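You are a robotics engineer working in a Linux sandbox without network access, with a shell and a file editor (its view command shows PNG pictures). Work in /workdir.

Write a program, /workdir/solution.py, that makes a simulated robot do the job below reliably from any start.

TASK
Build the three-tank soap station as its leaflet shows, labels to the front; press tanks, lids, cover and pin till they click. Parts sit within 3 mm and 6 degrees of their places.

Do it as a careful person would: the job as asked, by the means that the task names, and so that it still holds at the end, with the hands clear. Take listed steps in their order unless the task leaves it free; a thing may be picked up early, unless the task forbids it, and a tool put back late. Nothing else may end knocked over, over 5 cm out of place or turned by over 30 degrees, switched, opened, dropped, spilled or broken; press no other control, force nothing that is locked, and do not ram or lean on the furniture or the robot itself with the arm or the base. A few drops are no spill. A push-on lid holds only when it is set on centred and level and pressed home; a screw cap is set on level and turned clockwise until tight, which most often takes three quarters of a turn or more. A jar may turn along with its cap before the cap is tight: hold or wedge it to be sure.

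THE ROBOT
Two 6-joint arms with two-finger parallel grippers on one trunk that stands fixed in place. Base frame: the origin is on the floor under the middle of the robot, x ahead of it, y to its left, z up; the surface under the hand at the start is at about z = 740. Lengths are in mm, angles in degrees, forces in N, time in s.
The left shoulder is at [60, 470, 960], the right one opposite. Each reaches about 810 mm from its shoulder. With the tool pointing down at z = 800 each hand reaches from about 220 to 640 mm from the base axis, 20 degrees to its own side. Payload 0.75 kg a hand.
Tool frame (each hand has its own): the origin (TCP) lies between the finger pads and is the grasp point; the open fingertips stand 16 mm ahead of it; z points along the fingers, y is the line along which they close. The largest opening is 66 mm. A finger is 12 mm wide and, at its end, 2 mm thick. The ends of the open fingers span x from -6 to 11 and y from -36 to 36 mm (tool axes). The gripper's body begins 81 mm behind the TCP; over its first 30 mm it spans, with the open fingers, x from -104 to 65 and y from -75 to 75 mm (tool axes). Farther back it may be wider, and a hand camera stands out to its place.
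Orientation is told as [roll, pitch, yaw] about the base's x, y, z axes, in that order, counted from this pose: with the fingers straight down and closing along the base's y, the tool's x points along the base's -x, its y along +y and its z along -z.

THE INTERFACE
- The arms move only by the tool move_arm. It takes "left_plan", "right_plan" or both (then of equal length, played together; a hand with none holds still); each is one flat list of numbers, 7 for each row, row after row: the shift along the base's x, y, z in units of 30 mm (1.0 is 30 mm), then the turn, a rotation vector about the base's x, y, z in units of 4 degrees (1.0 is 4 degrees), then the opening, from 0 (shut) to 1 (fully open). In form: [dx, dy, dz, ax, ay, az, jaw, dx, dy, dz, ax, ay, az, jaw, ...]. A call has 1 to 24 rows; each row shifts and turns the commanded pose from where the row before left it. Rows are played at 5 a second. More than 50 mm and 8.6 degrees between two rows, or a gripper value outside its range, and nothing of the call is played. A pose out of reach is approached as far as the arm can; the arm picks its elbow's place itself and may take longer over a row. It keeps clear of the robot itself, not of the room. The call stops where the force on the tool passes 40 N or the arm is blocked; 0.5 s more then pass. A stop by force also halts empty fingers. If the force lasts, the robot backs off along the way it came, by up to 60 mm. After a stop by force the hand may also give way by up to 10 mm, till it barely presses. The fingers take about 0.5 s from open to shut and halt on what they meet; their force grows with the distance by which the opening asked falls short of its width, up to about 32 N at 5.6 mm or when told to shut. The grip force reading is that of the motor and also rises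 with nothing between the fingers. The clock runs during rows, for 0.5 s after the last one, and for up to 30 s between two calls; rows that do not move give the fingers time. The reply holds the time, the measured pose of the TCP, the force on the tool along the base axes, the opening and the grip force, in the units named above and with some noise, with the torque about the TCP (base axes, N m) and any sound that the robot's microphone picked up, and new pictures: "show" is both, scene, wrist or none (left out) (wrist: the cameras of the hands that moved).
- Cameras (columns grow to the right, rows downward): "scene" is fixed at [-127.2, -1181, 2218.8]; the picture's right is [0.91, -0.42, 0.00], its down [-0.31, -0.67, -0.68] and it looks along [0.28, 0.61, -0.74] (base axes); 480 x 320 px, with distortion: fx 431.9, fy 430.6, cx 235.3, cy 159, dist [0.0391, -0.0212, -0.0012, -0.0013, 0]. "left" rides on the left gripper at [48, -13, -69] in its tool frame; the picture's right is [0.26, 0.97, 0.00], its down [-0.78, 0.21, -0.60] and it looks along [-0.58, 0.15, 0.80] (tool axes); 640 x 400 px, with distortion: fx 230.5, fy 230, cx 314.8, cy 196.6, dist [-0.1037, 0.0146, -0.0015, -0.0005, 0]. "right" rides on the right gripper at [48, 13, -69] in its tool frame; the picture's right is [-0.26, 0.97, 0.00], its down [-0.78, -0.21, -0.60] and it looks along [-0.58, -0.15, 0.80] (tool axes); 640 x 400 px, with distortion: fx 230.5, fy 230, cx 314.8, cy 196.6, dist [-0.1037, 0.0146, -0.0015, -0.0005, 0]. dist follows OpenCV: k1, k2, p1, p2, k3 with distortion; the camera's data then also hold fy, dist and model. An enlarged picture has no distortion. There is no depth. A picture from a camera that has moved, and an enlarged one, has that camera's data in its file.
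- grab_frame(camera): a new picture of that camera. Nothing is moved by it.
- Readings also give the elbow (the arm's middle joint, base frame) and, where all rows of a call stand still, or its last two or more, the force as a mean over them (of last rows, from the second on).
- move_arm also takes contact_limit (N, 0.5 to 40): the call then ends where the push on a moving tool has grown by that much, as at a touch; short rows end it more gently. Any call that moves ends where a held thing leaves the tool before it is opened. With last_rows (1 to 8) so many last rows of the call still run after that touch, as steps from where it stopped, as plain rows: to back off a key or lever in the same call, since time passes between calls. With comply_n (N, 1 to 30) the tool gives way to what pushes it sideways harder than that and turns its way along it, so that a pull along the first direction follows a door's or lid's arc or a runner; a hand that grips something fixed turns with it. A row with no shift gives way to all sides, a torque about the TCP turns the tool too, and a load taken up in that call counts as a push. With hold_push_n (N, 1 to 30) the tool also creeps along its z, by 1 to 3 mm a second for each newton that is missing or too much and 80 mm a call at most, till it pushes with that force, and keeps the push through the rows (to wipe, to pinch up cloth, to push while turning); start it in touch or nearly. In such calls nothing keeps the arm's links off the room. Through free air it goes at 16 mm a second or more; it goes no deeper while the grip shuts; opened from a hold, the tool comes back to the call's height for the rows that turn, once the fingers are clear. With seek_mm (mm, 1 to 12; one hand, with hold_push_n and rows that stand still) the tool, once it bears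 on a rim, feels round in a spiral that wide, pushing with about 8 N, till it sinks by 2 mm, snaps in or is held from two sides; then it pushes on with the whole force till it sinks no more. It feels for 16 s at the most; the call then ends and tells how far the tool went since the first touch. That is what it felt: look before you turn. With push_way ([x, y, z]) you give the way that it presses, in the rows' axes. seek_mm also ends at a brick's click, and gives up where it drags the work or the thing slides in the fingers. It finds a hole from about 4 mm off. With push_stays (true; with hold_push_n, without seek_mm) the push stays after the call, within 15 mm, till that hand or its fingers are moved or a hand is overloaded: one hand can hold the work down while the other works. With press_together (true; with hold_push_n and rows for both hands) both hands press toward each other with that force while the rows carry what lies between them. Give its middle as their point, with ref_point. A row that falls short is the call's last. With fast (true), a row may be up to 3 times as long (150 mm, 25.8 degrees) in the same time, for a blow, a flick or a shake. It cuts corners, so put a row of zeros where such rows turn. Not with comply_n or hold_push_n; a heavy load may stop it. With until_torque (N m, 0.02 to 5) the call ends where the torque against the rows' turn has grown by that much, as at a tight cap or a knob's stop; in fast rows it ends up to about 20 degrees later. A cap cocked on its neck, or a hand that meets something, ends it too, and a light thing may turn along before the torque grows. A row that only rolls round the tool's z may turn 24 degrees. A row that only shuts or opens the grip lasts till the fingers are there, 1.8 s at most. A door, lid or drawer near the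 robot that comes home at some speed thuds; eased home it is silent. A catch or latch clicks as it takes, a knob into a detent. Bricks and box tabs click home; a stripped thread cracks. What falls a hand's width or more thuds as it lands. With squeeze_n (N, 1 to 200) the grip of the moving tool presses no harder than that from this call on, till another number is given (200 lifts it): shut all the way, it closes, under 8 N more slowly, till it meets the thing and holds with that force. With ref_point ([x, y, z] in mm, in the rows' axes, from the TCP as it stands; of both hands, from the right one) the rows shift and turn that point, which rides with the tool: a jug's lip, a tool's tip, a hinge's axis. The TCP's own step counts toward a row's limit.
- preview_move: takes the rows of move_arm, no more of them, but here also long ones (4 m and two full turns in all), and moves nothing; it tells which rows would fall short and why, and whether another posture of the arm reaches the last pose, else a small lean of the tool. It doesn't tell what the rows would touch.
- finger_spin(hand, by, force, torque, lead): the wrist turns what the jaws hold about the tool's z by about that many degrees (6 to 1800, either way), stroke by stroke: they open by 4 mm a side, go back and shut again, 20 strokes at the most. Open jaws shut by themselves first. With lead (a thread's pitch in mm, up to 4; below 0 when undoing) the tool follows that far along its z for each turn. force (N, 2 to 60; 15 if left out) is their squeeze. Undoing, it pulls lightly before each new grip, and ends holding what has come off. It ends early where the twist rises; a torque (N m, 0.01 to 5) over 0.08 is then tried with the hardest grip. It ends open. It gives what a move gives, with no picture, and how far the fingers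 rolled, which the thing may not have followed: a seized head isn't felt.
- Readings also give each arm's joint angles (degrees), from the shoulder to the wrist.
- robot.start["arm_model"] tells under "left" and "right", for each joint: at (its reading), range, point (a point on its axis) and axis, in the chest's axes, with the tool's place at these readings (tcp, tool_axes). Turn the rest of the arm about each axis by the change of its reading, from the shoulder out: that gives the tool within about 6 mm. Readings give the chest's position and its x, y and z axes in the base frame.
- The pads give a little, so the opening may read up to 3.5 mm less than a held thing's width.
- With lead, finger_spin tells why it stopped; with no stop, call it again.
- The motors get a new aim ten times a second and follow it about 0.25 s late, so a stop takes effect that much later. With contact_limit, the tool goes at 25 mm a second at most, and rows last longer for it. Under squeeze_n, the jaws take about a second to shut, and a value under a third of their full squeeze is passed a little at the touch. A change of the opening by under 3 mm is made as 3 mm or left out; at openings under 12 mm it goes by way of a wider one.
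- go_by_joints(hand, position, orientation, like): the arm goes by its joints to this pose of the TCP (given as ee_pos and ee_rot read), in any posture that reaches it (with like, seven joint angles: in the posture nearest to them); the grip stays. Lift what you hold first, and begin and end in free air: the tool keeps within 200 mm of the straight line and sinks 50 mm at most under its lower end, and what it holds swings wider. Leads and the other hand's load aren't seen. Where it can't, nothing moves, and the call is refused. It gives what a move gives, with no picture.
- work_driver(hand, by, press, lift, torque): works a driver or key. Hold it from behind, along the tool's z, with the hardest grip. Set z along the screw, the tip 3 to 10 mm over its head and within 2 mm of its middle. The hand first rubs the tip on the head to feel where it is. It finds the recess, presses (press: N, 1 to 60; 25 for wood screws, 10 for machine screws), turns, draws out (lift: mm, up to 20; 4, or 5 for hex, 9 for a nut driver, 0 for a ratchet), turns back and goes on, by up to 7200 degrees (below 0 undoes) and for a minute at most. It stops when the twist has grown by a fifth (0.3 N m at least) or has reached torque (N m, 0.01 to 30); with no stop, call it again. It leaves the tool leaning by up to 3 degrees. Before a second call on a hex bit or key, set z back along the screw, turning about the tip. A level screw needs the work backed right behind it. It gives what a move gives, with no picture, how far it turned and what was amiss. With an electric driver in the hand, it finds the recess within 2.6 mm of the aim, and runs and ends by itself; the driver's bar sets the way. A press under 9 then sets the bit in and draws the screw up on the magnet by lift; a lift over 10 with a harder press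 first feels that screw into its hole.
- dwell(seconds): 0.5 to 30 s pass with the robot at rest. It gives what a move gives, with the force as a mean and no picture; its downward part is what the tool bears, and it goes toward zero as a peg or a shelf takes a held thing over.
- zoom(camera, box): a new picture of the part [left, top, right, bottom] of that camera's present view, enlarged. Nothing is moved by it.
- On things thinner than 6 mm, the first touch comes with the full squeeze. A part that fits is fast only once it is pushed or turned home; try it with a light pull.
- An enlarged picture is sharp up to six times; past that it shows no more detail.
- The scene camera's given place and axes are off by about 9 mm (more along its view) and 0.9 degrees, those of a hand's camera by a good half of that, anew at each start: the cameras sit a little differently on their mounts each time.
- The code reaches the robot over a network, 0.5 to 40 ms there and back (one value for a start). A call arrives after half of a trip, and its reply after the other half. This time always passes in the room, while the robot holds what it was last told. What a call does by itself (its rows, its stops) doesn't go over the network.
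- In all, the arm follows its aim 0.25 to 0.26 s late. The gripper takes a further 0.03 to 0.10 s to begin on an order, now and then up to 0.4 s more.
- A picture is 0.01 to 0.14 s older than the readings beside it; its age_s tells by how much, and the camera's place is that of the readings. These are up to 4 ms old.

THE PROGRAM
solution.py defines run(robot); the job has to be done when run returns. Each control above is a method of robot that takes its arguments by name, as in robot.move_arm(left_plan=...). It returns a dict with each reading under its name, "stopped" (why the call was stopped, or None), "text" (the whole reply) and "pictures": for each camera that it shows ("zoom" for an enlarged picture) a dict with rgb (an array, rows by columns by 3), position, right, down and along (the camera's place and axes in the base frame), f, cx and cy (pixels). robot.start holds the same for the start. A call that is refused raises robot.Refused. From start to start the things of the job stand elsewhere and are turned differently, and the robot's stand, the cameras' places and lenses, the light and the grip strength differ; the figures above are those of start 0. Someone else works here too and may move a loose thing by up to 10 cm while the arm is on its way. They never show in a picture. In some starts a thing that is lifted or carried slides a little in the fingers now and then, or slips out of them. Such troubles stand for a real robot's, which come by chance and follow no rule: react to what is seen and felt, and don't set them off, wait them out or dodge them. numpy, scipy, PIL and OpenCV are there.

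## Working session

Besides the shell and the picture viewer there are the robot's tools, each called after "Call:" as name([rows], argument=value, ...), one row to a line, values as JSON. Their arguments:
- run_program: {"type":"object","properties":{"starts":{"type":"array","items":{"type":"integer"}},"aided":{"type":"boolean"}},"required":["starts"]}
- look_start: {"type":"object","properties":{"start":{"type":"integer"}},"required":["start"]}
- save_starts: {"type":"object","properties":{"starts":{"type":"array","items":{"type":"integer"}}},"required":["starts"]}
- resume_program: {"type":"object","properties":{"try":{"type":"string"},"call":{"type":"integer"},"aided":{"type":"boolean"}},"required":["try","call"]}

Start 0 reads:
time_s: 0.0
left_ee_pos: [303.0, 184.3, 1096.3]
left_ee_rot: [0.5, 0.4, -0.1]
left_contact_force: [0.3, 0.5, 0.2]
left_moment: [0.03, 0.05, -0.01]
left_width: 66.0
left_gripper_force: 0.0
left_joint angles: [49.6, 4.0, 0.0, 78.2, 0.0, 98.5, 49.5]
left_elbow: [112.2, 409.0, 1255.1]
right_ee_pos: [325.5, -139.8, 1022.7]
right_ee_rot: [-0.5, 0.5, 0.1]
right_contact_force: [0.2, -1.2, 1.0]
right_moment: [-0.01, -0.01, -0.01]
right_width: 66.0
right_gripper_force: 0.1
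right_joint angles: [51.2, 13.2, 0.0, 79.8, 0.1, 87.7, 51.0]
right_elbow: [139.0, -371.0, 1238.0]
chest position: [-0.0, -0.2, 960.1]
chest axes: [[1.0, 0.0, 0.0], [0.0, 1.0, 0.0], [0.0, 0.0, 1.0]]
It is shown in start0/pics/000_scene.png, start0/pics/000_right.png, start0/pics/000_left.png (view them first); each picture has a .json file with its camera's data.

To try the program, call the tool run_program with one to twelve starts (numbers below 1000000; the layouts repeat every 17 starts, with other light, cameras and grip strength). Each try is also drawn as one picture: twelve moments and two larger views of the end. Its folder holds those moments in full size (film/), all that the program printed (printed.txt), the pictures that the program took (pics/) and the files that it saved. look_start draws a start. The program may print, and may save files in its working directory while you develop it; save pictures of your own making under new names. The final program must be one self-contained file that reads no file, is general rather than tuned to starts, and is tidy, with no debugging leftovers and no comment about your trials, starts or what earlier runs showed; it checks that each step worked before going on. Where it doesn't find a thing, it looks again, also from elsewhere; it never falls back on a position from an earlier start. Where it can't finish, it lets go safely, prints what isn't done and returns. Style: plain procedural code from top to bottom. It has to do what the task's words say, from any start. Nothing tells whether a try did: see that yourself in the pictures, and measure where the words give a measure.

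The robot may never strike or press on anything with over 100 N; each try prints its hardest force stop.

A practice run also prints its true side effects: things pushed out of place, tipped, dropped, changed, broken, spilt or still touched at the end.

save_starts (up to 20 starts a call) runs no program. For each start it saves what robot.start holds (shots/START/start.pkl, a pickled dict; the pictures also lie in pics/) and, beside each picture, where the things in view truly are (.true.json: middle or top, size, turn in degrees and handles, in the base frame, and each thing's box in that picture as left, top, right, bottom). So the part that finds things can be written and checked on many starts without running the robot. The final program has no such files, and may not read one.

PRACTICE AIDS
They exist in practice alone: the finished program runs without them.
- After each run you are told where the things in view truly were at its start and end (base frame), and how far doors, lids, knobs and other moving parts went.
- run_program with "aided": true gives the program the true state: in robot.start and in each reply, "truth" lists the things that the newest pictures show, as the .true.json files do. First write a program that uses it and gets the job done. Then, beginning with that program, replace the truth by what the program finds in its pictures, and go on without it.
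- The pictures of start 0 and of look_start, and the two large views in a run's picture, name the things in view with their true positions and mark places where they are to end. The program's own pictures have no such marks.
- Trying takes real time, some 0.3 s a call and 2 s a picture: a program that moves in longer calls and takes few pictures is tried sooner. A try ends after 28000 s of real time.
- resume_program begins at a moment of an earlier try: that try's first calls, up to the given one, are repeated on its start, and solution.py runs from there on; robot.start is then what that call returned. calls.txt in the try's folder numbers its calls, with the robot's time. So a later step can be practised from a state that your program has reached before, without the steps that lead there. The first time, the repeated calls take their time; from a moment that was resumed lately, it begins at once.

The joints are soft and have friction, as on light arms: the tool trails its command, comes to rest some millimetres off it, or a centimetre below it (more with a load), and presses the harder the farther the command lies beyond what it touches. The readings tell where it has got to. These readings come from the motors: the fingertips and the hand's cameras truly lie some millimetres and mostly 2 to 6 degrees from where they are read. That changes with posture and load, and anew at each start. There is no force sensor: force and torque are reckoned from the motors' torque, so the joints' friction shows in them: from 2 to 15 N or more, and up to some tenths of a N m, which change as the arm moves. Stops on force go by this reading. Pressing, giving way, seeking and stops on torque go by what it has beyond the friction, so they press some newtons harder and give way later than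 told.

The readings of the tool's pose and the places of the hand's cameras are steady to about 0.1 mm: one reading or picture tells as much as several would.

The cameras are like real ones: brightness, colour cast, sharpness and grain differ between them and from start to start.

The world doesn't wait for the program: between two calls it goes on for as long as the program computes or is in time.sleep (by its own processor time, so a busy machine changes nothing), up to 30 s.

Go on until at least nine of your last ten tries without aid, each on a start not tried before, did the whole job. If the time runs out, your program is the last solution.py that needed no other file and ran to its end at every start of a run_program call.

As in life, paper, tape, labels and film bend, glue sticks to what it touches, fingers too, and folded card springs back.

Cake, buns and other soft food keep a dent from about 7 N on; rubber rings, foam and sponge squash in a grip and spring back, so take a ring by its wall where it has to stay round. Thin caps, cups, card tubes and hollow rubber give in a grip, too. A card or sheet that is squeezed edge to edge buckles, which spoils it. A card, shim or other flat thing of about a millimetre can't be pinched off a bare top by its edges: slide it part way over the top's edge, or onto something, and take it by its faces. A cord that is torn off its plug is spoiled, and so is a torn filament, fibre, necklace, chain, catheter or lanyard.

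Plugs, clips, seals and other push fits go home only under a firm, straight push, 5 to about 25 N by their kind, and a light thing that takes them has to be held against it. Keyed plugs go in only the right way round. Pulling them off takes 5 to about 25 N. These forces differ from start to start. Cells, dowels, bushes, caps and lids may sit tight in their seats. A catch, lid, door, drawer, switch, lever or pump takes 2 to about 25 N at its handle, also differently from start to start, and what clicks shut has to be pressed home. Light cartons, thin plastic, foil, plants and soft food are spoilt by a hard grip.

```bash
cd /workdir; ls -laR . | head -50; for f in start0/pics/*.json; do echo $f; cat $f; echo; done; nproc; free -g; python3 -c "import cv2, scipy, numpy; print(cv2.__version__, scipy.__version__, numpy.__version__)"; pip list 2>/dev/null
```

```text
.:
total 16
drwxr-xr-x  4 agent agent 4096 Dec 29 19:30 .
drwxr-xr-x 22 root  root  4096 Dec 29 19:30 ..
drwxr-xr-x  2 agent agent 4096 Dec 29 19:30 pics
drwxr-xr-x  3 agent agent 4096 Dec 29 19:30 start0

./pics:
total 8
drwxr-xr-x 2 agent agent 4096 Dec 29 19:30 .
drwxr-xr-x 4 agent agent 4096 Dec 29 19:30 ..

./start0:
total 12
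drwxr-xr-x 3 agent agent 4096 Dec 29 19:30 .
drwxr-xr-x 4 agent agent 4096 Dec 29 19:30 ..
drwxr-xr-x 2 agent agent 4096 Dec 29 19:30 pics

./start0/pics:
total 900
drwxr-xr-x 2 agent agent   4096 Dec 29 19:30 .
drwxr-xr-x 3 agent agent   4096 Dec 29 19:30 ..
-rw-r--r-- 1 agent agent    275 Jan  1  1970 000_left.json
-rw-r--r-- 1 agent agent 309680 Jan  1  1970 000_left.png
-rw-r--r-- 1 agent agent    278 Jan  1  1970 000_right.json
-rw-r--r-- 1 agent agent 354963 Jan  1  1970 000_right.png
-rw-r--r-- 1 agent agent    278 Jan  1  1970 000_scene.json
-rw-r--r-- 1 agent agent 229806 Jan  1  1970 000_scene.png
start0/pics/000_left.json
{"position": [256.3, 171.1, 1165.9], "right": [-0.2551, 0.9669, 0.011], "down": [0.7806, 0.1992, 0.5924], "along": [0.5705, 0.1597, -0.8056], "f": 230.5, "cx": 314.8, "cy": 196.6, "fy": 230.0, "dist": [-0.1037, 0.0146, -0.0015, -0.0005, 0], "model": "radial", "age_s": 0.102}
start0/pics/000_right.json
{"position": [278.9, -125.9, 1092.6], "right": [0.2543, 0.9671, -0.0103], "down": [0.7819, -0.1993, 0.5908], "along": [0.5692, -0.1583, -0.8068], "f": 230.5, "cx": 314.8, "cy": 196.6, "fy": 230.0, "dist": [-0.1037, 0.0146, -0.0015, -0.0005, 0], "model": "radial", "age_s": 0.11}
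start0/pics/000_scene.json
{"position": [-127.2, -1181.0, 2218.8], "right": [0.9082, -0.4186, 0.0], "down": [-0.3082, -0.6686, -0.6767], "along": [0.2833, 0.6146, -0.7362], "f": 431.9, "cx": 235.3, "cy": 159.0, "fy": 430.6, "dist": [0.0391, -0.0212, -0.0012, -0.0013, 0], "model": "radial", "age_s": 0.09}
2
               total        used        free      shared  buff/cache   available
Mem:               3           0           3           0           0           3
Swap:              0           0           0
4.12.0 1.16.1 2.3.5
```

View /workdir/start0/pics/000_scene.png

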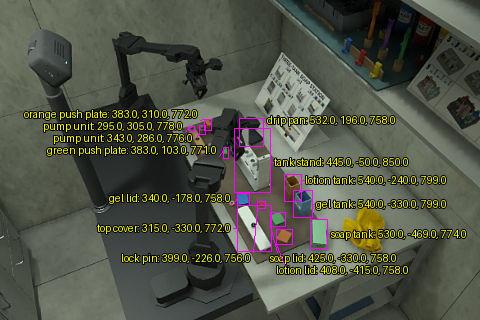

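View /workdir/start0/pics/000_right.png

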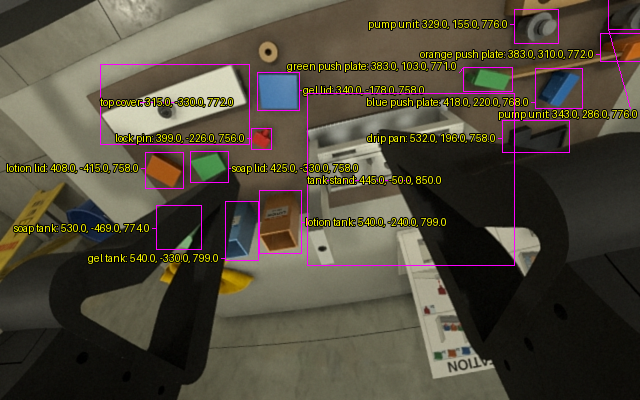

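View /workdir/start0/pics/000_left.png

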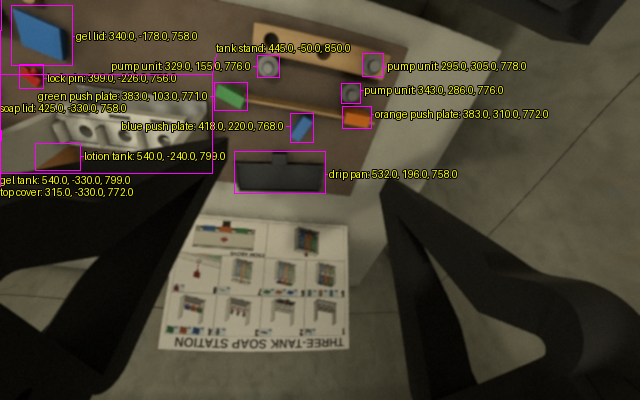

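Call:
save_starts(starts=[0,1,2,3,4,5,6,7,8,9,10,11,12,13,14,15,16])

```text
shots/0: start.pkl, pics/000_scene.true.json, pics/000_right.true.json, pics/000_left.true.json
shots/1: start.pkl, pics/000_scene.true.json, pics/000_right.true.json, pics/000_left.true.json
shots/2: start.pkl, pics/000_scene.true.json, pics/000_right.true.json, pics/000_left.true.json
shots/3: start.pkl, pics/000_scene.true.json, pics/000_right.true.json, pics/000_left.true.json
shots/4: start.pkl, pics/000_scene.true.json, pics/000_right.true.json, pics/000_left.true.json
shots/5: start.pkl, pics/000_scene.true.json, pics/000_right.true.json, pics/000_left.true.json
shots/6: start.pkl, pics/000_scene.true.json, pics/000_right.true.json, pics/000_left.true.json
shots/7: start.pkl, pics/000_scene.true.json, pics/000_right.true.json, pics/000_left.true.json
shots/8: start.pkl, pics/000_scene.true.json, pics/000_right.true.json, pics/000_left.true.json
shots/9: start.pkl, pics/000_scene.true.json, pics/000_right.true.json, pics/000_left.true.json
shots/10: start.pkl, pics/000_scene.true.json, pics/000_right.true.json, pics/000_left.true.json
shots/11: start.pkl, pics/000_scene.true.json, pics/000_right.true.json, pics/000_left.true.json
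shots/12: start.pkl, pics/000_scene.true.json, pics/000_right.true.json, pics/000_left.true.json
shots/13: start.pkl, pics/000_scene.true.json, pics/000_right.true.json, pics/000_left.true.json
shots/14: start.pkl, pics/000_scene.true.json, pics/000_right.true.json, pics/000_left.true.json
shots/15: start.pkl, pics/000_scene.true.json, pics/000_right.true.json, pics/000_left.true.json
shots/16: start.pkl, pics/000_scene.true.json, pics/000_right.true.json, pics/000_left.true.json
```

Call:
look_start(start=1)

```text
time_s: 0.0
left_ee_pos: [327.7, 134.3, 1023.5]
left_ee_rot: [0.5, 0.4, -0.1]
left_contact_force: [1.3, -0.8, -0.3]
left_moment: [0.0, -0.05, -0.01]
left_width: 66.1
left_gripper_force: 0.0
left_joint angles: [51.4, 14.3, 0.0, 78.1, 0.0, 88.2, 51.3]
left_elbow: [142.0, 367.0, 1235.9]
right_ee_pos: [335.4, -112.7, 1022.6]
right_ee_rot: [-0.6, 0.3, 0.0]
right_contact_force: [-0.4, 0.0, 0.0]
right_moment: [-0.02, -0.03, 0.0]
right_width: 66.1
right_gripper_force: 0.1
right_joint angles: [52.4, 18.9, 0.0, 71.5, -0.1, 90.3, 52.4]
right_elbow: [153.8, -348.0, 1224.1]
chest position: [-0.1, -0.1, 959.8]
chest axes: [[1.0, 0.0, 0.0], [0.0, 1.0, 0.0], [0.0, 0.0, 1.0]]
pictures: runs/002_start1/pics/000_scene.png, runs/002_start1/pics/000_right.png, runs/002_start1/pics/000_left.png
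```

View /workdir/runs/002_start1/pics/000_scene.png

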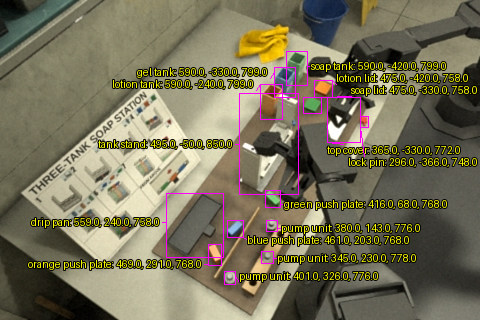

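View /workdir/runs/002_start1/pics/000_right.png

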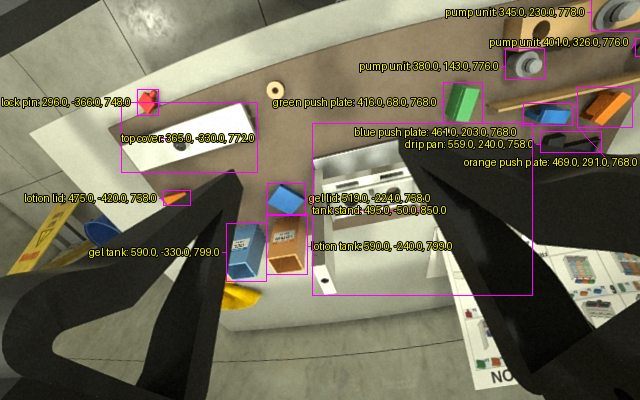

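View /workdir/runs/002_start1/pics/000_left.png

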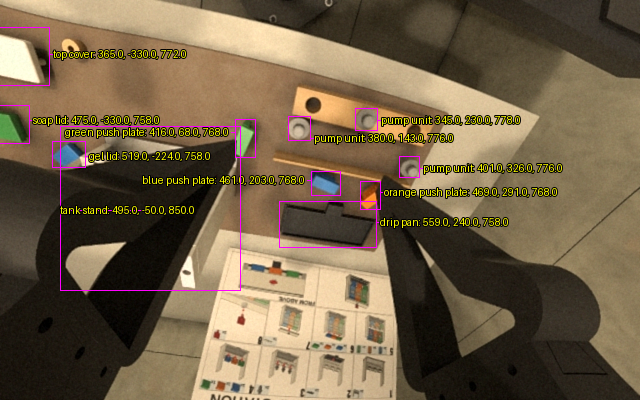

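```bash
cd /workdir; mkdir -p dev; cat > dev/truths.py <<'E'
import json,glob
for s in range(17):
    th={}
    for c in ['scene','left','right']:
        for t in json.load(open(f'shots/{s}/pics/000_{c}.true.json'))['things']:
            th[(t['name'],tuple(t['centre']))]=t
    print('--- start',s, len(th))
    for k in sorted(th):
        t=th[k]; print('  %-18s %-24s yaw %5.0f tilt %3d %s'%(t['name'],t['centre'],t['yaw'],t['tilt'],t['foot_top_z']), {a:b for a,b in t.items() if a not in('name','centre','yaw','tilt','foot_top_z','box','size')} or '')
E
python3 dev/truths.py
```

```text
--- start 0 16
  blue push plate    [418.0, 220.0, 768.0]    yaw   157 tilt   0 [750.0, 786.0] 
  drip pan           [532.0, 196.0, 758.0]    yaw   -83 tilt   0 [750.0, 766.0] 
  gel lid            [340.0, -178.0, 758.0]   yaw    74 tilt   0 [750.0, 767.0] 
  gel tank           [540.0, -330.0, 799.0]   yaw   -90 tilt   0 [750.0, 848.0] 
  green push plate   [383.0, 103.0, 771.0]    yaw    71 tilt   7 [750.0, 791.0] 
  lock pin           [399.0, -226.0, 756.0]   yaw    41 tilt 100 [746.0, 766.0] 
  lotion lid         [408.0, -415.0, 758.0]   yaw    35 tilt   0 [750.0, 767.0] 
  lotion tank        [540.0, -240.0, 799.0]   yaw   -90 tilt   0 [750.0, 848.0] 
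  orange push plate  [383.0, 310.0, 772.0]    yaw   -90 tilt   1 [754.0, 790.0] 
  pump unit          [295.0, 305.0, 778.0]    yaw   -90 tilt   0 [752.0, 804.0] 
  pump unit          [329.0, 155.0, 776.0]    yaw   -94 tilt   0 [750.0, 802.0] 
  pump unit          [343.0, 286.0, 776.0]    yaw   -89 tilt   0 [750.0, 802.0] 
  soap lid           [425.0, -330.0, 758.0]   yaw   -90 tilt   0 [750.0, 767.0] 
  soap tank          [530.0, -469.0, 774.0]   yaw   152 tilt  80 [740.0, 807.0] 
  tank stand         [445.0, -50.0, 850.0]    yaw   -90 tilt   0 [750.0, 950.0] 
  top cover          [315.0, -330.0, 772.0]   yaw   -90 tilt   0 [754.0, 790.0] 
--- start 1 16
  blue push plate    [461.0, 203.0, 768.0]    yaw    77 tilt   0 [750.0, 786.0] 
  drip pan           [559.0, 240.0, 758.0]    yaw   -90 tilt   0 [750.0, 766.0] 
  gel lid            [519.0, -224.0, 758.0]   yaw    39 tilt   0 [750.0, 767.0] 
  gel tank           [590.0, -330.0, 799.0]   yaw   -90 tilt   0 [750.0, 848.0] 
  green push plate   [416.0, 68.0, 768.0]     yaw   -16 tilt   0 [750.0, 786.0] 
  lock pin           [296.0, -366.0, 748.0]   yaw    30 tilt  81 [734.0, 762.0] 
  lotion lid         [475.0, -420.0, 758.0]   yaw   -90 tilt   0 [750.0, 767.0] 
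  lotion tank        [590.0, -240.0, 799.0]   yaw   -90 tilt   0 [750.0, 848.0] 
  orange push plate  [469.0, 291.0, 768.0]    yaw   148 tilt   0 [750.0, 786.0] 
  pump unit          [345.0, 230.0, 778.0]    yaw   -90 tilt   0 [752.0, 804.0] 
  pump unit          [380.0, 143.0, 776.0]    yaw    62 tilt   0 [750.0, 802.0] 
  pump unit          [401.0, 326.0, 776.0]    yaw   -14 tilt   0 [750.0, 802.0] 
  soap lid           [475.0, -330.0, 758.0]   yaw   -90 tilt   0 [750.0, 767.0] 
  soap tank          [590.0, -420.0, 799.0]   yaw   -90 tilt   0 [750.0, 848.0] 
  tank stand         [495.0, -50.0, 850.0]    yaw   -90 tilt   0 [750.0, 950.0] 
  top cover          [365.0, -330.0, 772.0]   yaw   -90 tilt   0 [754.0, 790.0] 
--- start 2 16
  blue push plate    [348.0, 366.0, 768.0]    yaw  -176 tilt   0 [750.0, 786.0] 
  drip pan           [559.0, 240.0, 758.0]    yaw   -90 tilt   0 [750.0, 766.0] 
  gel lid            [324.0, -114.0, 758.0]   yaw    53 tilt   0 [750.0, 767.0] 
  gel tank           [590.0, -330.0, 799.0]   yaw   -90 tilt   0 [750.0, 848.0] 
  green push plate   [433.0, 150.0, 772.0]    yaw   -90 tilt   1 [754.0, 790.0] 
  lock pin           [295.0, -302.0, 748.0]   yaw    33 tilt  81 [734.0, 762.0] 
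  lotion lid         [527.0, -432.0, 758.0]   yaw  -161 tilt   0 [750.0, 767.0] 
  lotion tank        [590.0, -240.0, 799.0]   yaw   -90 tilt   0 [750.0, 848.0] 
  orange push plate  [433.0, 310.0, 772.0]    yaw   -90 tilt   1 [754.0, 790.0] 
  pump unit          [345.0, 305.0, 778.0]    yaw   -90 tilt   0 [752.0, 804.0] 
  pump unit          [395.0, 235.0, 776.0]    yaw    69 tilt   0 [750.0, 802.0] 
  pump unit          [477.0, 225.0, 776.0]    yaw    94 tilt   0 [750.0, 802.0] 
  soap lid           [475.0, -330.0, 758.0]   yaw   -90 tilt   0 [750.0, 767.0] 
  soap tank          [605.0, -440.0, 773.0]   yaw  -178 tilt  90 [750.0, 796.0] 
  tank stand         [495.0, -50.0, 850.0]    yaw   -90 tilt   0 [750.0, 950.0] 
  top cover          [365.0, -330.0, 772.0]   yaw   -90 tilt   0 [754.0, 790.0] 
--- start 3 16
  blue push plate    [370.0, 403.0, 768.0]    yaw  -148 tilt   0 [750.0, 786.0] 
  drip pan           [609.0, 290.0, 758.0]    yaw   -90 tilt   0 [750.0, 766.0] 
  gel lid            [490.0, -165.0, 758.0]   yaw    34 tilt   0 [750.0, 767.0] 
  gel tank           [640.0, -280.0, 799.0]   yaw   -90 tilt   0 [750.0, 848.0] 
  green push plate   [542.0, 159.0, 768.0]    yaw   -79 tilt   0 [750.0, 786.0] 
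  lock pin           [440.0, 115.0, 756.0]    yaw    52 tilt 100 [746.0, 766.0] 
  lotion lid         [519.0, -386.0, 758.0]   yaw   151 tilt   0 [750.0, 767.0] 
  lotion tank        [628.0, -168.0, 773.0]   yaw    76 tilt  90 [750.0, 796.0] 
  orange push plate  [483.0, 360.0, 772.0]    yaw   -90 tilt   1 [754.0, 790.0] 
  pump unit          [436.0, 357.0, 776.0]    yaw   126 tilt   0 [750.0, 802.0] 
  pump unit          [449.0, 295.0, 776.0]    yaw   178 tilt   0 [750.0, 802.0] 
  pump unit          [457.0, 220.0, 763.0]    yaw  -124 tilt  77 [737.0, 789.0] 
  soap lid           [534.0, -271.0, 758.0]   yaw   -40 tilt   0 [750.0, 767.0] 
  soap tank          [640.0, -370.0, 799.0]   yaw   -90 tilt   0 [750.0, 848.0] 
  tank stand         [545.0, 0.0, 850.0]      yaw   -90 tilt   0 [750.0, 950.0] 
  top cover          [415.0, -280.0, 772.0]   yaw   -90 tilt   0 [754.0, 790.0] 
--- start 4 16
  blue push plate    [401.0, 289.0, 750.0]    yaw    75 tilt  90 [740.0, 759.0] 
  drip pan           [559.0, 140.0, 758.0]    yaw   -90 tilt   0 [750.0, 766.0] 
  gel lid            [299.0, -148.0, 755.0]   yaw   100 tilt  19 [738.0, 772.0] 
  gel tank           [590.0, -430.0, 799.0]   yaw   -90 tilt   0 [750.0, 848.0] 
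  green push plate   [472.0, 35.0, 760.0]     yaw   126 tilt  90 [750.0, 769.0] 
  lock pin           [375.0, -210.0, 756.0]   yaw    45 tilt 100 [746.0, 766.0] 
  lotion lid         [468.0, -500.0, 758.0]   yaw    12 tilt   0 [750.0, 767.0] 
  lotion tank        [575.0, -315.0, 773.0]   yaw   -58 tilt  90 [750.0, 796.0] 
  orange push plate  [474.0, 168.0, 768.0]    yaw    82 tilt   0 [750.0, 786.0] 
  pump unit          [345.0, 130.0, 778.0]    yaw   -90 tilt   0 [752.0, 804.0] 
  pump unit          [345.0, 205.0, 778.0]    yaw   -90 tilt   0 [752.0, 804.0] 
  pump unit          [407.0, 138.0, 776.0]    yaw   -59 tilt   0 [750.0, 802.0] 
  soap lid           [475.0, -430.0, 758.0]   yaw   -90 tilt   0 [750.0, 767.0] 
  soap tank          [590.0, -520.0, 799.0]   yaw   -90 tilt   0 [750.0, 848.0] 
  tank stand         [495.0, -150.0, 850.0]   yaw   -90 tilt   0 [750.0, 950.0] 
  top cover          [370.0, -456.0, 772.0]   yaw   -78 tilt   0 [754.0, 790.0] 
--- start 5 16
  blue push plate    [392.0, 153.0, 768.0]    yaw   121 tilt   0 [750.0, 786.0] 
  drip pan           [559.0, 240.0, 758.0]    yaw   -90 tilt   0 [750.0, 766.0] 
  gel lid            [369.0, -36.0, 758.0]    yaw   -93 tilt   0 [750.0, 767.0] 
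  gel tank           [590.0, -330.0, 799.0]   yaw   -90 tilt   0 [750.0, 848.0] 
  green push plate   [469.0, 154.0, 768.0]    yaw   -69 tilt   0 [750.0, 786.0] 
  lock pin           [372.0, 65.0, 756.0]     yaw   -59 tilt 100 [746.0, 766.0] 
  lotion lid         [531.0, -421.0, 758.0]   yaw    89 tilt   0 [750.0, 767.0] 
  lotion tank        [613.0, -243.0, 773.0]   yaw   -36 tilt  90 [750.0, 796.0] 
  orange push plate  [472.0, 265.0, 768.0]    yaw   -87 tilt   0 [750.0, 786.0] 
  pump unit          [345.0, 230.0, 778.0]    yaw   -90 tilt   0 [752.0, 804.0] 
  pump unit          [396.0, 251.0, 776.0]    yaw   -96 tilt   0 [750.0, 802.0] 
  pump unit          [403.0, 334.0, 776.0]    yaw    24 tilt   0 [750.0, 802.0] 
  soap lid           [504.0, -328.0, 758.0]   yaw   161 tilt   0 [750.0, 767.0] 
  soap tank          [605.0, -464.0, 773.0]   yaw    34 tilt  90 [750.0, 796.0] 
  tank stand         [495.0, -50.0, 850.0]    yaw   -90 tilt   0 [750.0, 950.0] 
  top cover          [365.0, -330.0, 772.0]   yaw   -90 tilt   0 [754.0, 790.0] 
--- start 6 16
  blue push plate    [486.0, 372.0, 750.0]    yaw   -22 tilt  90 [740.0, 759.0] 
  drip pan           [473.0, 187.0, 758.0]    yaw    89 tilt   0 [750.0, 766.0] 
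  gel lid            [305.0, -107.0, 758.0]   yaw   -65 tilt   0 [750.0, 767.0] 
  gel tank           [540.0, -380.0, 799.0]   yaw   -90 tilt   0 [750.0, 848.0] 
  green push plate   [408.0, 54.0, 768.0]     yaw  -104 tilt   0 [750.0, 786.0] 
  lock pin           [425.0, -306.0, 756.0]   yaw   -50 tilt 100 [746.0, 766.0] 
  lotion lid         [445.0, -487.0, 758.0]   yaw    34 tilt   0 [750.0, 767.0] 
  lotion tank        [540.0, -290.0, 799.0]   yaw   -90 tilt   0 [750.0, 848.0] 
  orange push plate  [383.0, 260.0, 772.0]    yaw   -90 tilt   1 [754.0, 790.0] 
  pump unit          [295.0, 180.0, 778.0]    yaw   -90 tilt   0 [752.0, 804.0] 
  pump unit          [295.0, 255.0, 778.0]    yaw   -90 tilt   0 [752.0, 804.0] 
  pump unit          [354.0, 126.0, 776.0]    yaw  -156 tilt   0 [750.0, 802.0] 
  soap lid           [441.0, -398.0, 758.0]   yaw  -118 tilt   0 [750.0, 767.0] 
  soap tank          [546.0, -520.0, 773.0]   yaw    67 tilt  90 [750.0, 796.0] 
  tank stand         [445.0, -100.0, 850.0]   yaw   -90 tilt   0 [750.0, 950.0] 
  top cover          [315.0, -380.0, 772.0]   yaw   -90 tilt   0 [754.0, 790.0] 
--- start 7 16
  blue push plate    [627.0, 215.0, 768.0]    yaw   -64 tilt   0 [750.0, 786.0] 
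  drip pan           [516.0, 358.0, 758.0]    yaw   -83 tilt   0 [750.0, 766.0] 
  gel lid            [385.0, -102.0, 758.0]   yaw   168 tilt   0 [750.0, 767.0] 
  gel tank           [590.0, -330.0, 799.0]   yaw   -90 tilt   0 [750.0, 848.0] 
  green push plate   [461.0, 121.0, 769.0]    yaw    24 tilt   3 [750.0, 787.0] 
  lock pin           [413.0, -219.0, 756.0]   yaw    89 tilt 100 [746.0, 766.0] 
  lotion lid         [449.0, -332.0, 758.0]   yaw   -70 tilt   0 [750.0, 767.0] 
  lotion tank        [577.0, -246.0, 773.0]   yaw    20 tilt  90 [750.0, 796.0] 
  orange push plate  [433.0, 310.0, 772.0]    yaw   -90 tilt   1 [754.0, 790.0] 
  pump unit          [384.0, 244.0, 776.0]    yaw  -117 tilt   0 [750.0, 802.0] 
  pump unit          [384.0, 296.0, 776.0]    yaw   -19 tilt   0 [750.0, 802.0] 
  pump unit          [512.0, 185.0, 776.0]    yaw    21 tilt   0 [750.0, 802.0] 
  soap lid           [524.0, -344.0, 758.0]   yaw   173 tilt   0 [750.0, 767.0] 
  soap tank          [590.0, -420.0, 799.0]   yaw   -90 tilt   0 [750.0, 848.0] 
  tank stand         [495.0, -50.0, 850.0]    yaw   -90 tilt   0 [750.0, 950.0] 
  top cover          [365.0, -330.0, 772.0]   yaw   -90 tilt   0 [754.0, 790.0] 
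--- start 8 16
  blue push plate    [445.0, 424.0, 758.0]    yaw  -174 tilt   0 [740.0, 776.0] 
  drip pan           [509.0, 290.0, 758.0]    yaw   -90 tilt   0 [750.0, 766.0] 
  gel lid            [288.0, -64.0, 758.0]    yaw    49 tilt   0 [750.0, 767.0] 
  gel tank           [540.0, -280.0, 799.0]   yaw   -90 tilt   0 [750.0, 848.0] 
  green push plate   [423.0, 184.0, 760.0]    yaw   124 tilt  90 [750.0, 769.0] 
  lock pin           [446.0, -162.0, 756.0]   yaw   -28 tilt 100 [746.0, 766.0] 
  lotion lid         [413.0, -388.0, 758.0]   yaw   -64 tilt   0 [750.0, 767.0] 
  lotion tank        [540.0, -190.0, 799.0]   yaw   -90 tilt   0 [750.0, 848.0] 
  orange push plate  [415.0, 368.0, 768.0]    yaw   129 tilt   0 [750.0, 786.0] 
  pump unit          [295.0, 280.0, 778.0]    yaw   -90 tilt   0 [752.0, 804.0] 
  pump unit          [295.0, 355.0, 778.0]    yaw   -90 tilt   0 [752.0, 804.0] 
  pump unit          [419.0, 279.0, 776.0]    yaw    82 tilt   0 [750.0, 802.0] 
  soap lid           [425.0, -280.0, 758.0]   yaw   -90 tilt   0 [750.0, 767.0] 
  soap tank          [540.0, -370.0, 799.0]   yaw   -90 tilt   0 [750.0, 848.0] 
  tank stand         [445.0, 0.0, 850.0]      yaw   -90 tilt   0 [750.0, 950.0] 
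  top cover          [315.0, -280.0, 772.0]   yaw   -90 tilt   0 [754.0, 790.0] 
--- start 9 16
  blue push plate    [524.0, 168.0, 768.0]    yaw    16 tilt   0 [750.0, 786.0] 
  drip pan           [609.0, 240.0, 758.0]    yaw   -90 tilt   0 [750.0, 766.0] 
  gel lid            [356.0, -344.0, 758.0]   yaw  -101 tilt  27 [737.0, 778.0] 
  gel tank           [640.0, -330.0, 799.0]   yaw   -90 tilt   0 [750.0, 848.0] 
  green push plate   [475.0, 101.0, 768.0]    yaw   -15 tilt   0 [750.0, 786.0] 
  lock pin           [562.0, -182.0, 756.0]   yaw   172 tilt 100 [746.0, 766.0] 
  lotion lid         [559.0, -412.0, 758.0]   yaw  -170 tilt   0 [750.0, 767.0] 
  lotion tank        [624.0, -195.0, 773.0]   yaw    -3 tilt  90 [750.0, 796.0] 
  orange push plate  [515.0, 318.0, 768.0]    yaw    52 tilt   0 [750.0, 786.0] 
  pump unit          [383.0, 352.0, 776.0]    yaw   -44 tilt   0 [750.0, 802.0] 
  pump unit          [395.0, 230.0, 778.0]    yaw   -90 tilt   0 [752.0, 804.0] 
  pump unit          [450.0, 291.0, 776.0]    yaw    49 tilt   0 [750.0, 802.0] 
  soap lid           [525.0, -330.0, 758.0]   yaw   -90 tilt   0 [750.0, 767.0] 
  soap tank          [640.0, -420.0, 799.0]   yaw   -90 tilt   0 [750.0, 848.0] 
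  tank stand         [545.0, -50.0, 850.0]    yaw   -90 tilt   0 [750.0, 950.0] 
  top cover          [445.0, -416.0, 768.0]   yaw   -87 tilt  16 [733.0, 803.0] 
--- start 10 16
  blue push plate    [445.0, 325.0, 750.0]    yaw    19 tilt  90 [740.0, 759.0] 
  drip pan           [570.0, 121.0, 758.0]    yaw   102 tilt   0 [750.0, 766.0] 
  gel lid            [485.0, -355.0, 758.0]   yaw   -46 tilt   0 [750.0, 767.0] 
  gel tank           [590.0, -430.0, 799.0]   yaw   -90 tilt   0 [750.0, 848.0] 
  green push plate   [417.0, 7.0, 770.0]      yaw    18 tilt   6 [750.0, 791.0] 
  lock pin           [315.0, -144.0, 756.0]   yaw   -11 tilt 100 [746.0, 766.0] 
  lotion lid         [475.0, -520.0, 758.0]   yaw   -90 tilt   0 [750.0, 767.0] 
  lotion tank        [590.0, -340.0, 799.0]   yaw   -90 tilt   0 [750.0, 848.0] 
  orange push plate  [466.0, 187.0, 768.0]    yaw   142 tilt   0 [750.0, 786.0] 
  pump unit          [345.0, 55.0, 778.0]     yaw   -90 tilt   0 [752.0, 804.0] 
  pump unit          [345.0, 130.0, 778.0]    yaw   -90 tilt   0 [752.0, 804.0] 
  pump unit          [382.0, 183.0, 776.0]    yaw   -40 tilt   0 [750.0, 802.0] 
  soap lid           [489.0, -448.0, 758.0]   yaw    64 tilt   0 [750.0, 767.0] 
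  soap tank          [590.0, -520.0, 799.0]   yaw   -90 tilt   0 [750.0, 848.0] 
  tank stand         [495.0, -150.0, 850.0]   yaw   -90 tilt   0 [750.0, 950.0] 
  top cover          [365.0, -430.0, 772.0]   yaw   -90 tilt   0 [754.0, 790.0] 
--- start 11 16
  blue push plate    [409.0, 370.0, 750.0]    yaw    18 tilt  90 [740.0, 759.0] 
  drip pan           [509.0, 190.0, 758.0]    yaw   -90 tilt   0 [750.0, 766.0] 
  gel lid            [358.0, -178.0, 758.0]   yaw   179 tilt   0 [750.0, 767.0] 
  gel tank           [540.0, -380.0, 799.0]   yaw   -90 tilt   0 [750.0, 848.0] 
  green push plate   [457.0, 55.0, 768.0]     yaw   -79 tilt   0 [750.0, 786.0] 
  lock pin           [299.0, 20.0, 756.0]     yaw   117 tilt 100 [746.0, 766.0] 
  lotion lid         [445.0, -486.0, 758.0]   yaw    74 tilt   0 [750.0, 767.0] 
  lotion tank        [521.0, -267.0, 773.0]   yaw  -117 tilt  90 [750.0, 796.0] 
  orange push plate  [436.0, 213.0, 768.0]    yaw   -84 tilt   0 [750.0, 786.0] 
  pump unit          [295.0, 105.0, 778.0]    yaw   -90 tilt   0 [752.0, 804.0] 
  pump unit          [295.0, 180.0, 778.0]    yaw   -90 tilt   0 [752.0, 804.0] 
  pump unit          [295.0, 255.0, 778.0]    yaw   -90 tilt   0 [752.0, 804.0] 
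  soap lid           [425.0, -380.0, 758.0]   yaw   -90 tilt   0 [750.0, 767.0] 
  soap tank          [524.0, -506.0, 773.0]   yaw  -139 tilt  90 [750.0, 796.0] 
  tank stand         [445.0, -100.0, 850.0]   yaw   -90 tilt   0 [750.0, 950.0] 
  top cover          [315.0, -380.0, 772.0]   yaw   -90 tilt   0 [754.0, 790.0] 
--- start 12 16
  blue push plate    [477.0, 321.0, 750.0]    yaw   -17 tilt  90 [740.0, 759.0] 
  drip pan           [558.0, 110.0, 758.0]    yaw    74 tilt   0 [750.0, 766.0] 
  gel lid            [509.0, -311.0, 758.0]   yaw    99 tilt   0 [750.0, 767.0] 
  gel tank           [590.0, -430.0, 799.0]   yaw   -90 tilt   0 [750.0, 848.0] 
  green push plate   [405.0, -126.0, 768.0]   yaw  -178 tilt   0 [750.0, 786.0] 
  lock pin           [298.0, -265.0, 749.0]   yaw   112 tilt  72 [735.0, 763.0] 
  lotion lid         [523.0, -513.0, 758.0]   yaw    34 tilt   0 [750.0, 767.0] 
  lotion tank        [590.0, -340.0, 799.0]   yaw   -90 tilt   0 [750.0, 848.0] 
  orange push plate  [433.0, 210.0, 772.0]    yaw   -90 tilt   1 [754.0, 790.0] 
  pump unit          [345.0, 205.0, 778.0]    yaw   -90 tilt   0 [752.0, 804.0] 
  pump unit          [379.0, 145.0, 776.0]    yaw   166 tilt   0 [750.0, 802.0] 
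  pump unit          [418.0, 67.0, 776.0]     yaw   131 tilt   0 [750.0, 802.0] 
  soap lid           [475.0, -430.0, 758.0]   yaw   -90 tilt   0 [750.0, 767.0] 
  soap tank          [608.0, -551.0, 773.0]   yaw   -38 tilt  90 [750.0, 796.0] 
  tank stand         [495.0, -150.0, 850.0]   yaw   -90 tilt   0 [750.0, 950.0] 
  top cover          [365.0, -430.0, 772.0]   yaw   -90 tilt   0 [754.0, 790.0] 
--- start 13 16
  blue push plate    [415.0, 220.0, 768.0]    yaw   109 tilt   0 [750.0, 786.0] 
  drip pan           [508.0, 290.0, 758.0]    yaw   -90 tilt   0 [750.0, 766.0] 
  gel lid            [433.0, -164.0, 758.0]   yaw   -10 tilt   0 [750.0, 767.0] 
  gel tank           [540.0, -280.0, 799.0]   yaw   -90 tilt   0 [750.0, 848.0] 
  green push plate   [460.0, 156.0, 768.0]    yaw   -37 tilt   0 [750.0, 786.0] 
  lock pin           [346.0, 180.0, 756.0]    yaw   -46 tilt 100 [746.0, 766.0] 
  lotion lid         [462.0, -390.0, 758.0]   yaw   105 tilt   0 [750.0, 767.0] 
  lotion tank        [540.0, -190.0, 799.0]   yaw   -90 tilt   0 [750.0, 848.0] 
  orange push plate  [432.0, 335.0, 768.0]    yaw    95 tilt   0 [750.0, 786.0] 
  pump unit          [295.0, 205.0, 778.0]    yaw   -90 tilt   0 [752.0, 804.0] 
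  pump unit          [295.0, 355.0, 778.0]    yaw   -90 tilt   0 [752.0, 804.0] 
  pump unit          [332.0, 286.0, 776.0]    yaw    91 tilt   0 [750.0, 802.0] 
  soap lid           [409.0, -313.0, 758.0]   yaw   156 tilt   0 [750.0, 767.0] 
  soap tank          [552.0, -404.0, 773.0]   yaw  -141 tilt  90 [750.0, 796.0] 
  tank stand         [445.0, 0.0, 850.0]      yaw   -90 tilt   0 [750.0, 950.0] 
  top cover          [315.0, -280.0, 772.0]   yaw   -90 tilt   0 [754.0, 790.0] 
--- start 14 16
  blue push plate    [433.0, 230.0, 772.0]    yaw   -90 tilt   1 [754.0, 790.0] 
  drip pan           [559.0, 240.0, 758.0]    yaw   -90 tilt   0 [750.0, 766.0] 
  gel lid            [403.0, -116.0, 758.0]   yaw    80 tilt   0 [750.0, 767.0] 
  gel tank           [590.0, -330.0, 799.0]   yaw   -90 tilt   0 [750.0, 848.0] 
  green push plate   [445.0, 99.0, 770.0]     yaw   112 tilt   6 [750.0, 790.0] 
  lock pin           [357.0, 62.0, 756.0]     yaw    68 tilt 100 [746.0, 766.0] 
  lotion lid         [484.0, -415.0, 758.0]   yaw   -33 tilt   0 [750.0, 767.0] 
  lotion tank        [590.0, -240.0, 799.0]   yaw   -90 tilt   0 [750.0, 848.0] 
  orange push plate  [433.0, 310.0, 772.0]    yaw   -90 tilt   1 [754.0, 790.0] 
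  pump unit          [345.0, 230.0, 778.0]    yaw   -90 tilt   0 [752.0, 804.0] 
  pump unit          [384.0, 281.0, 776.0]    yaw  -169 tilt   0 [750.0, 802.0] 
  pump unit          [408.0, 172.0, 776.0]    yaw   -47 tilt   0 [750.0, 802.0] 
  soap lid           [475.0, -330.0, 758.0]   yaw   -90 tilt   0 [750.0, 767.0] 
  soap tank          [598.0, -463.0, 773.0]   yaw    71 tilt  90 [750.0, 796.0] 
  tank stand         [495.0, -50.0, 850.0]    yaw   -90 tilt   0 [750.0, 950.0] 
  top cover          [365.0, -330.0, 772.0]   yaw   -90 tilt   0 [754.0, 790.0] 
--- start 15 16
  blue push plate    [414.0, 339.0, 763.0]    yaw   122 tilt  14 [740.0, 786.0] 
  drip pan           [609.0, 190.0, 758.0]    yaw   -90 tilt   0 [750.0, 766.0] 
  gel lid            [480.0, -247.0, 758.0]   yaw    -2 tilt   0 [750.0, 767.0] 
  gel tank           [640.0, -380.0, 799.0]   yaw   -90 tilt   0 [750.0, 848.0] 
  green push plate   [453.0, -21.0, 768.0]    yaw   105 tilt   0 [750.0, 786.0] 
  lock pin           [410.0, -137.0, 756.0]   yaw   129 tilt 100 [746.0, 766.0] 
  lotion lid         [568.0, -458.0, 758.0]   yaw  -168 tilt   0 [750.0, 767.0] 
  lotion tank        [640.0, -290.0, 799.0]   yaw   -90 tilt   0 [750.0, 848.0] 
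  orange push plate  [483.0, 260.0, 772.0]    yaw   -90 tilt   1 [754.0, 790.0] 
  pump unit          [395.0, 105.0, 778.0]    yaw   -90 tilt   0 [752.0, 804.0] 
  pump unit          [395.0, 180.0, 778.0]    yaw   -90 tilt   0 [752.0, 804.0] 
  pump unit          [444.0, 225.0, 763.0]    yaw   -40 tilt  77 [740.0, 786.0] 
  soap lid           [525.0, -380.0, 758.0]   yaw   -90 tilt   0 [750.0, 767.0] 
  soap tank          [640.0, -470.0, 799.0]   yaw   -90 tilt   0 [750.0, 848.0] 
  tank stand         [545.0, -100.0, 850.0]   yaw   -90 tilt   0 [750.0, 950.0] 
  top cover          [415.0, -380.0, 772.0]   yaw   -90 tilt   0 [754.0, 790.0] 
--- start 16 16
  blue push plate    [678.0, 178.0, 750.0]    yaw   -80 tilt  90 [740.0, 759.0] 
  drip pan           [559.0, 240.0, 758.0]    yaw   -90 tilt   0 [750.0, 766.0] 
  gel lid            [516.0, -232.0, 758.0]   yaw     8 tilt   0 [750.0, 767.0] 
  gel tank           [590.0, -330.0, 799.0]   yaw   -90 tilt   0 [750.0, 848.0] 
  green push plate   [437.0, 108.0, 771.0]    yaw    89 tilt   8 [750.0, 792.0] 
  lock pin           [292.0, -241.0, 746.0]   yaw   178 tilt 100 [736.0, 756.0] 
  lotion lid         [485.0, -425.0, 758.0]   yaw   -70 tilt   0 [750.0, 767.0] 
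  lotion tank        [590.0, -240.0, 799.0]   yaw   -90 tilt   0 [750.0, 848.0] 
  orange push plate  [433.0, 310.0, 772.0]    yaw   -90 tilt   1 [754.0, 790.0] 
  pump unit          [345.0, 230.0, 778.0]    yaw   -90 tilt   0 [752.0, 804.0] 
  pump unit          [382.0, 295.0, 776.0]    yaw   163 tilt   0 [750.0, 802.0] 
  pump unit          [382.0, 362.0, 776.0]    yaw    16 tilt   0 [750.0, 802.0] 
  soap lid           [475.0, -330.0, 758.0]   yaw   -90 tilt   0 [750.0, 767.0] 
  soap tank          [590.0, -420.0, 799.0]   yaw   -90 tilt   0 [750.0, 848.0] 
  tank stand         [495.0, -50.0, 850.0]    yaw   -90 tilt   0 [750.0, 950.0] 
  top cover          [365.0, -330.0, 772.0]   yaw   -90 tilt   0 [754.0, 790.0] 
```

```bash
cd /workdir; python3 -c "
import pickle,numpy as np,cv2
ims=[]
for s in range(17):
    d=pickle.load(open(f'shots/{s}/start.pkl','rb'))
    ims.append(d['pictures']['scene']['rgb'][:,:,::-1])
    print(s,d['left_ee_pos'],d['right_ee_pos'],d['chest position'],d['pictures']['scene']['position'],d['pictures']['scene']['f'],d['pictures']['left']['f'],d['arm_model']['left']['point'][1], d['pictures']['scene']['rgb'].shape,d['pictures']['left']['rgb'].shape)
ims+= [np.zeros_like(ims[0])]*3
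cv2.imwrite('dev/scenes.png',np.vstack([np.hstack(ims[i*4:i*4+4]) for i in range(5)]))
"
```

```text
0 [303.0, 184.3, 1096.3] [325.5, -139.8, 1022.7] [-0.0, -0.2, 960.1] [ -127.2 -1181.   2218.8] 431.9 230.5 [60.0, 470.0, 0.0] (320, 480, 3) (400, 640, 3)
1 [327.7, 134.3, 1023.5] [335.4, -112.7, 1022.6] [-0.1, -0.1, 959.8] [ 248.   543.3 1758. ] 377.7 230.5 [60.0, 470.0, 0.0] (320, 480, 3) (400, 640, 3)
2 [408.8, 278.5, 1057.2] [348.5, -60.2, 1021.3] [-0.2, -0.1, 959.9] [ 366.6  594.4 1734.7] 337.4 230.5 [60.0, 470.0, 0.0] (320, 480, 3) (400, 640, 3)
3 [282.4, 214.4, 1137.5] [350.9, -45.0, 1021.9] [-0.1, -0.1, 960.0] [-595.5 -861.8 2062.1] 431.9 230.5 [60.0, 470.0, 0.0] (320, 480, 3) (400, 640, 3)
4 [372.2, 191.0, 1023.2] [373.6, -188.7, 1023.5] [0.2, 0.1, 959.9] [ -181.3 -1197.   2105.3] 431.9 230.5 [60.0, 470.0, 0.0] (320, 480, 3) (400, 640, 3)
5 [296.7, 194.4, 1088.8] [335.1, -114.6, 1022.6] [-0.1, 0.1, 960.0] [ 321.4 -898.1 1451.8] 357.4 230.5 [60.0, 470.0, 0.0] (320, 480, 3) (400, 640, 3)
6 [355.8, 220.2, 1023.8] [336.2, -111.1, 1044.7] [0.1, 0.0, 959.8] [-536.8 -986.6 2184.4] 431.9 230.5 [60.0, 470.0, 0.0] (320, 480, 3) (400, 640, 3)
7 [337.5, 247.2, 1079.7] [348.6, -62.0, 1021.3] [-0.0, 0.1, 960.0] [-898.7 -625.1 1768.6] 431.9 230.5 [60.0, 470.0, 0.0] (320, 480, 3) (400, 640, 3)
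8 [294.8, 196.7, 1137.2] [353.8, -12.5, 1020.3] [-0.0, 0.0, 960.1] [-451.3 -775.1 2305.8] 431.9 230.5 [60.0, 470.0, 0.0] (320, 480, 3) (400, 640, 3)
9 [331.7, 124.3, 1043.5] [331.6, -713.1, 1053.0] [0.1, 0.0, 960.0] [ 109.2  464.7 1757. ] 405.6 230.5 [60.0, 470.0, 0.0] (320, 480, 3) (400, 640, 3)
10 [340.1, 98.1, 1043.9] [314.4, -162.9, 1047.4] [-0.1, -0.0, 960.0] [ 356.2 -815.3 1553.4] 315.2 230.5 [60.0, 470.0, 0.0] (320, 480, 3) (400, 640, 3)
11 [328.7, 131.4, 1023.4] [277.6, -86.0, 1095.8] [0.0, 0.1, 960.0] [ -74.1 -929.2 1925. ] 431.9 230.5 [60.0, 470.0, 0.0] (320, 480, 3) (400, 640, 3)
12 [328.5, 132.7, 1022.6] [309.9, -171.2, 1103.5] [0.0, -0.1, 960.0] [ 226.1 -888.7 1570.7] 347.6 230.5 [60.0, 470.0, 0.0] (320, 480, 3) (400, 640, 3)
13 [313.9, 164.7, 1075.7] [345.1, -79.3, 1021.7] [0.0, -0.0, 959.9] [  261.7 -1138.   1658.3] 431.9 230.5 [60.0, 470.0, 0.0] (320, 480, 3) (400, 640, 3)
14 [295.9, 194.6, 1118.8] [282.9, -65.3, 1081.1] [-0.1, -0.1, 960.0] [-675.8 -771.8 2140.7] 431.9 230.5 [60.0, 470.0, 0.0] (320, 480, 3) (400, 640, 3)
15 [308.1, 176.2, 1091.6] [315.0, -161.9, 1098.1] [0.0, 0.1, 960.0] [-818.4 -754.  1853.9] 431.9 230.5 [60.0, 470.0, 0.0] (320, 480, 3) (400, 640, 3)
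16 [328.5, 132.4, 1023.6] [273.2, -97.6, 1069.5] [0.2, -0.1, 960.0] [ -201.  -1091.8  2125. ] 431.9 230.5 [60.0, 470.0, 0.0] (320, 480, 3) (400, 640, 3)
```

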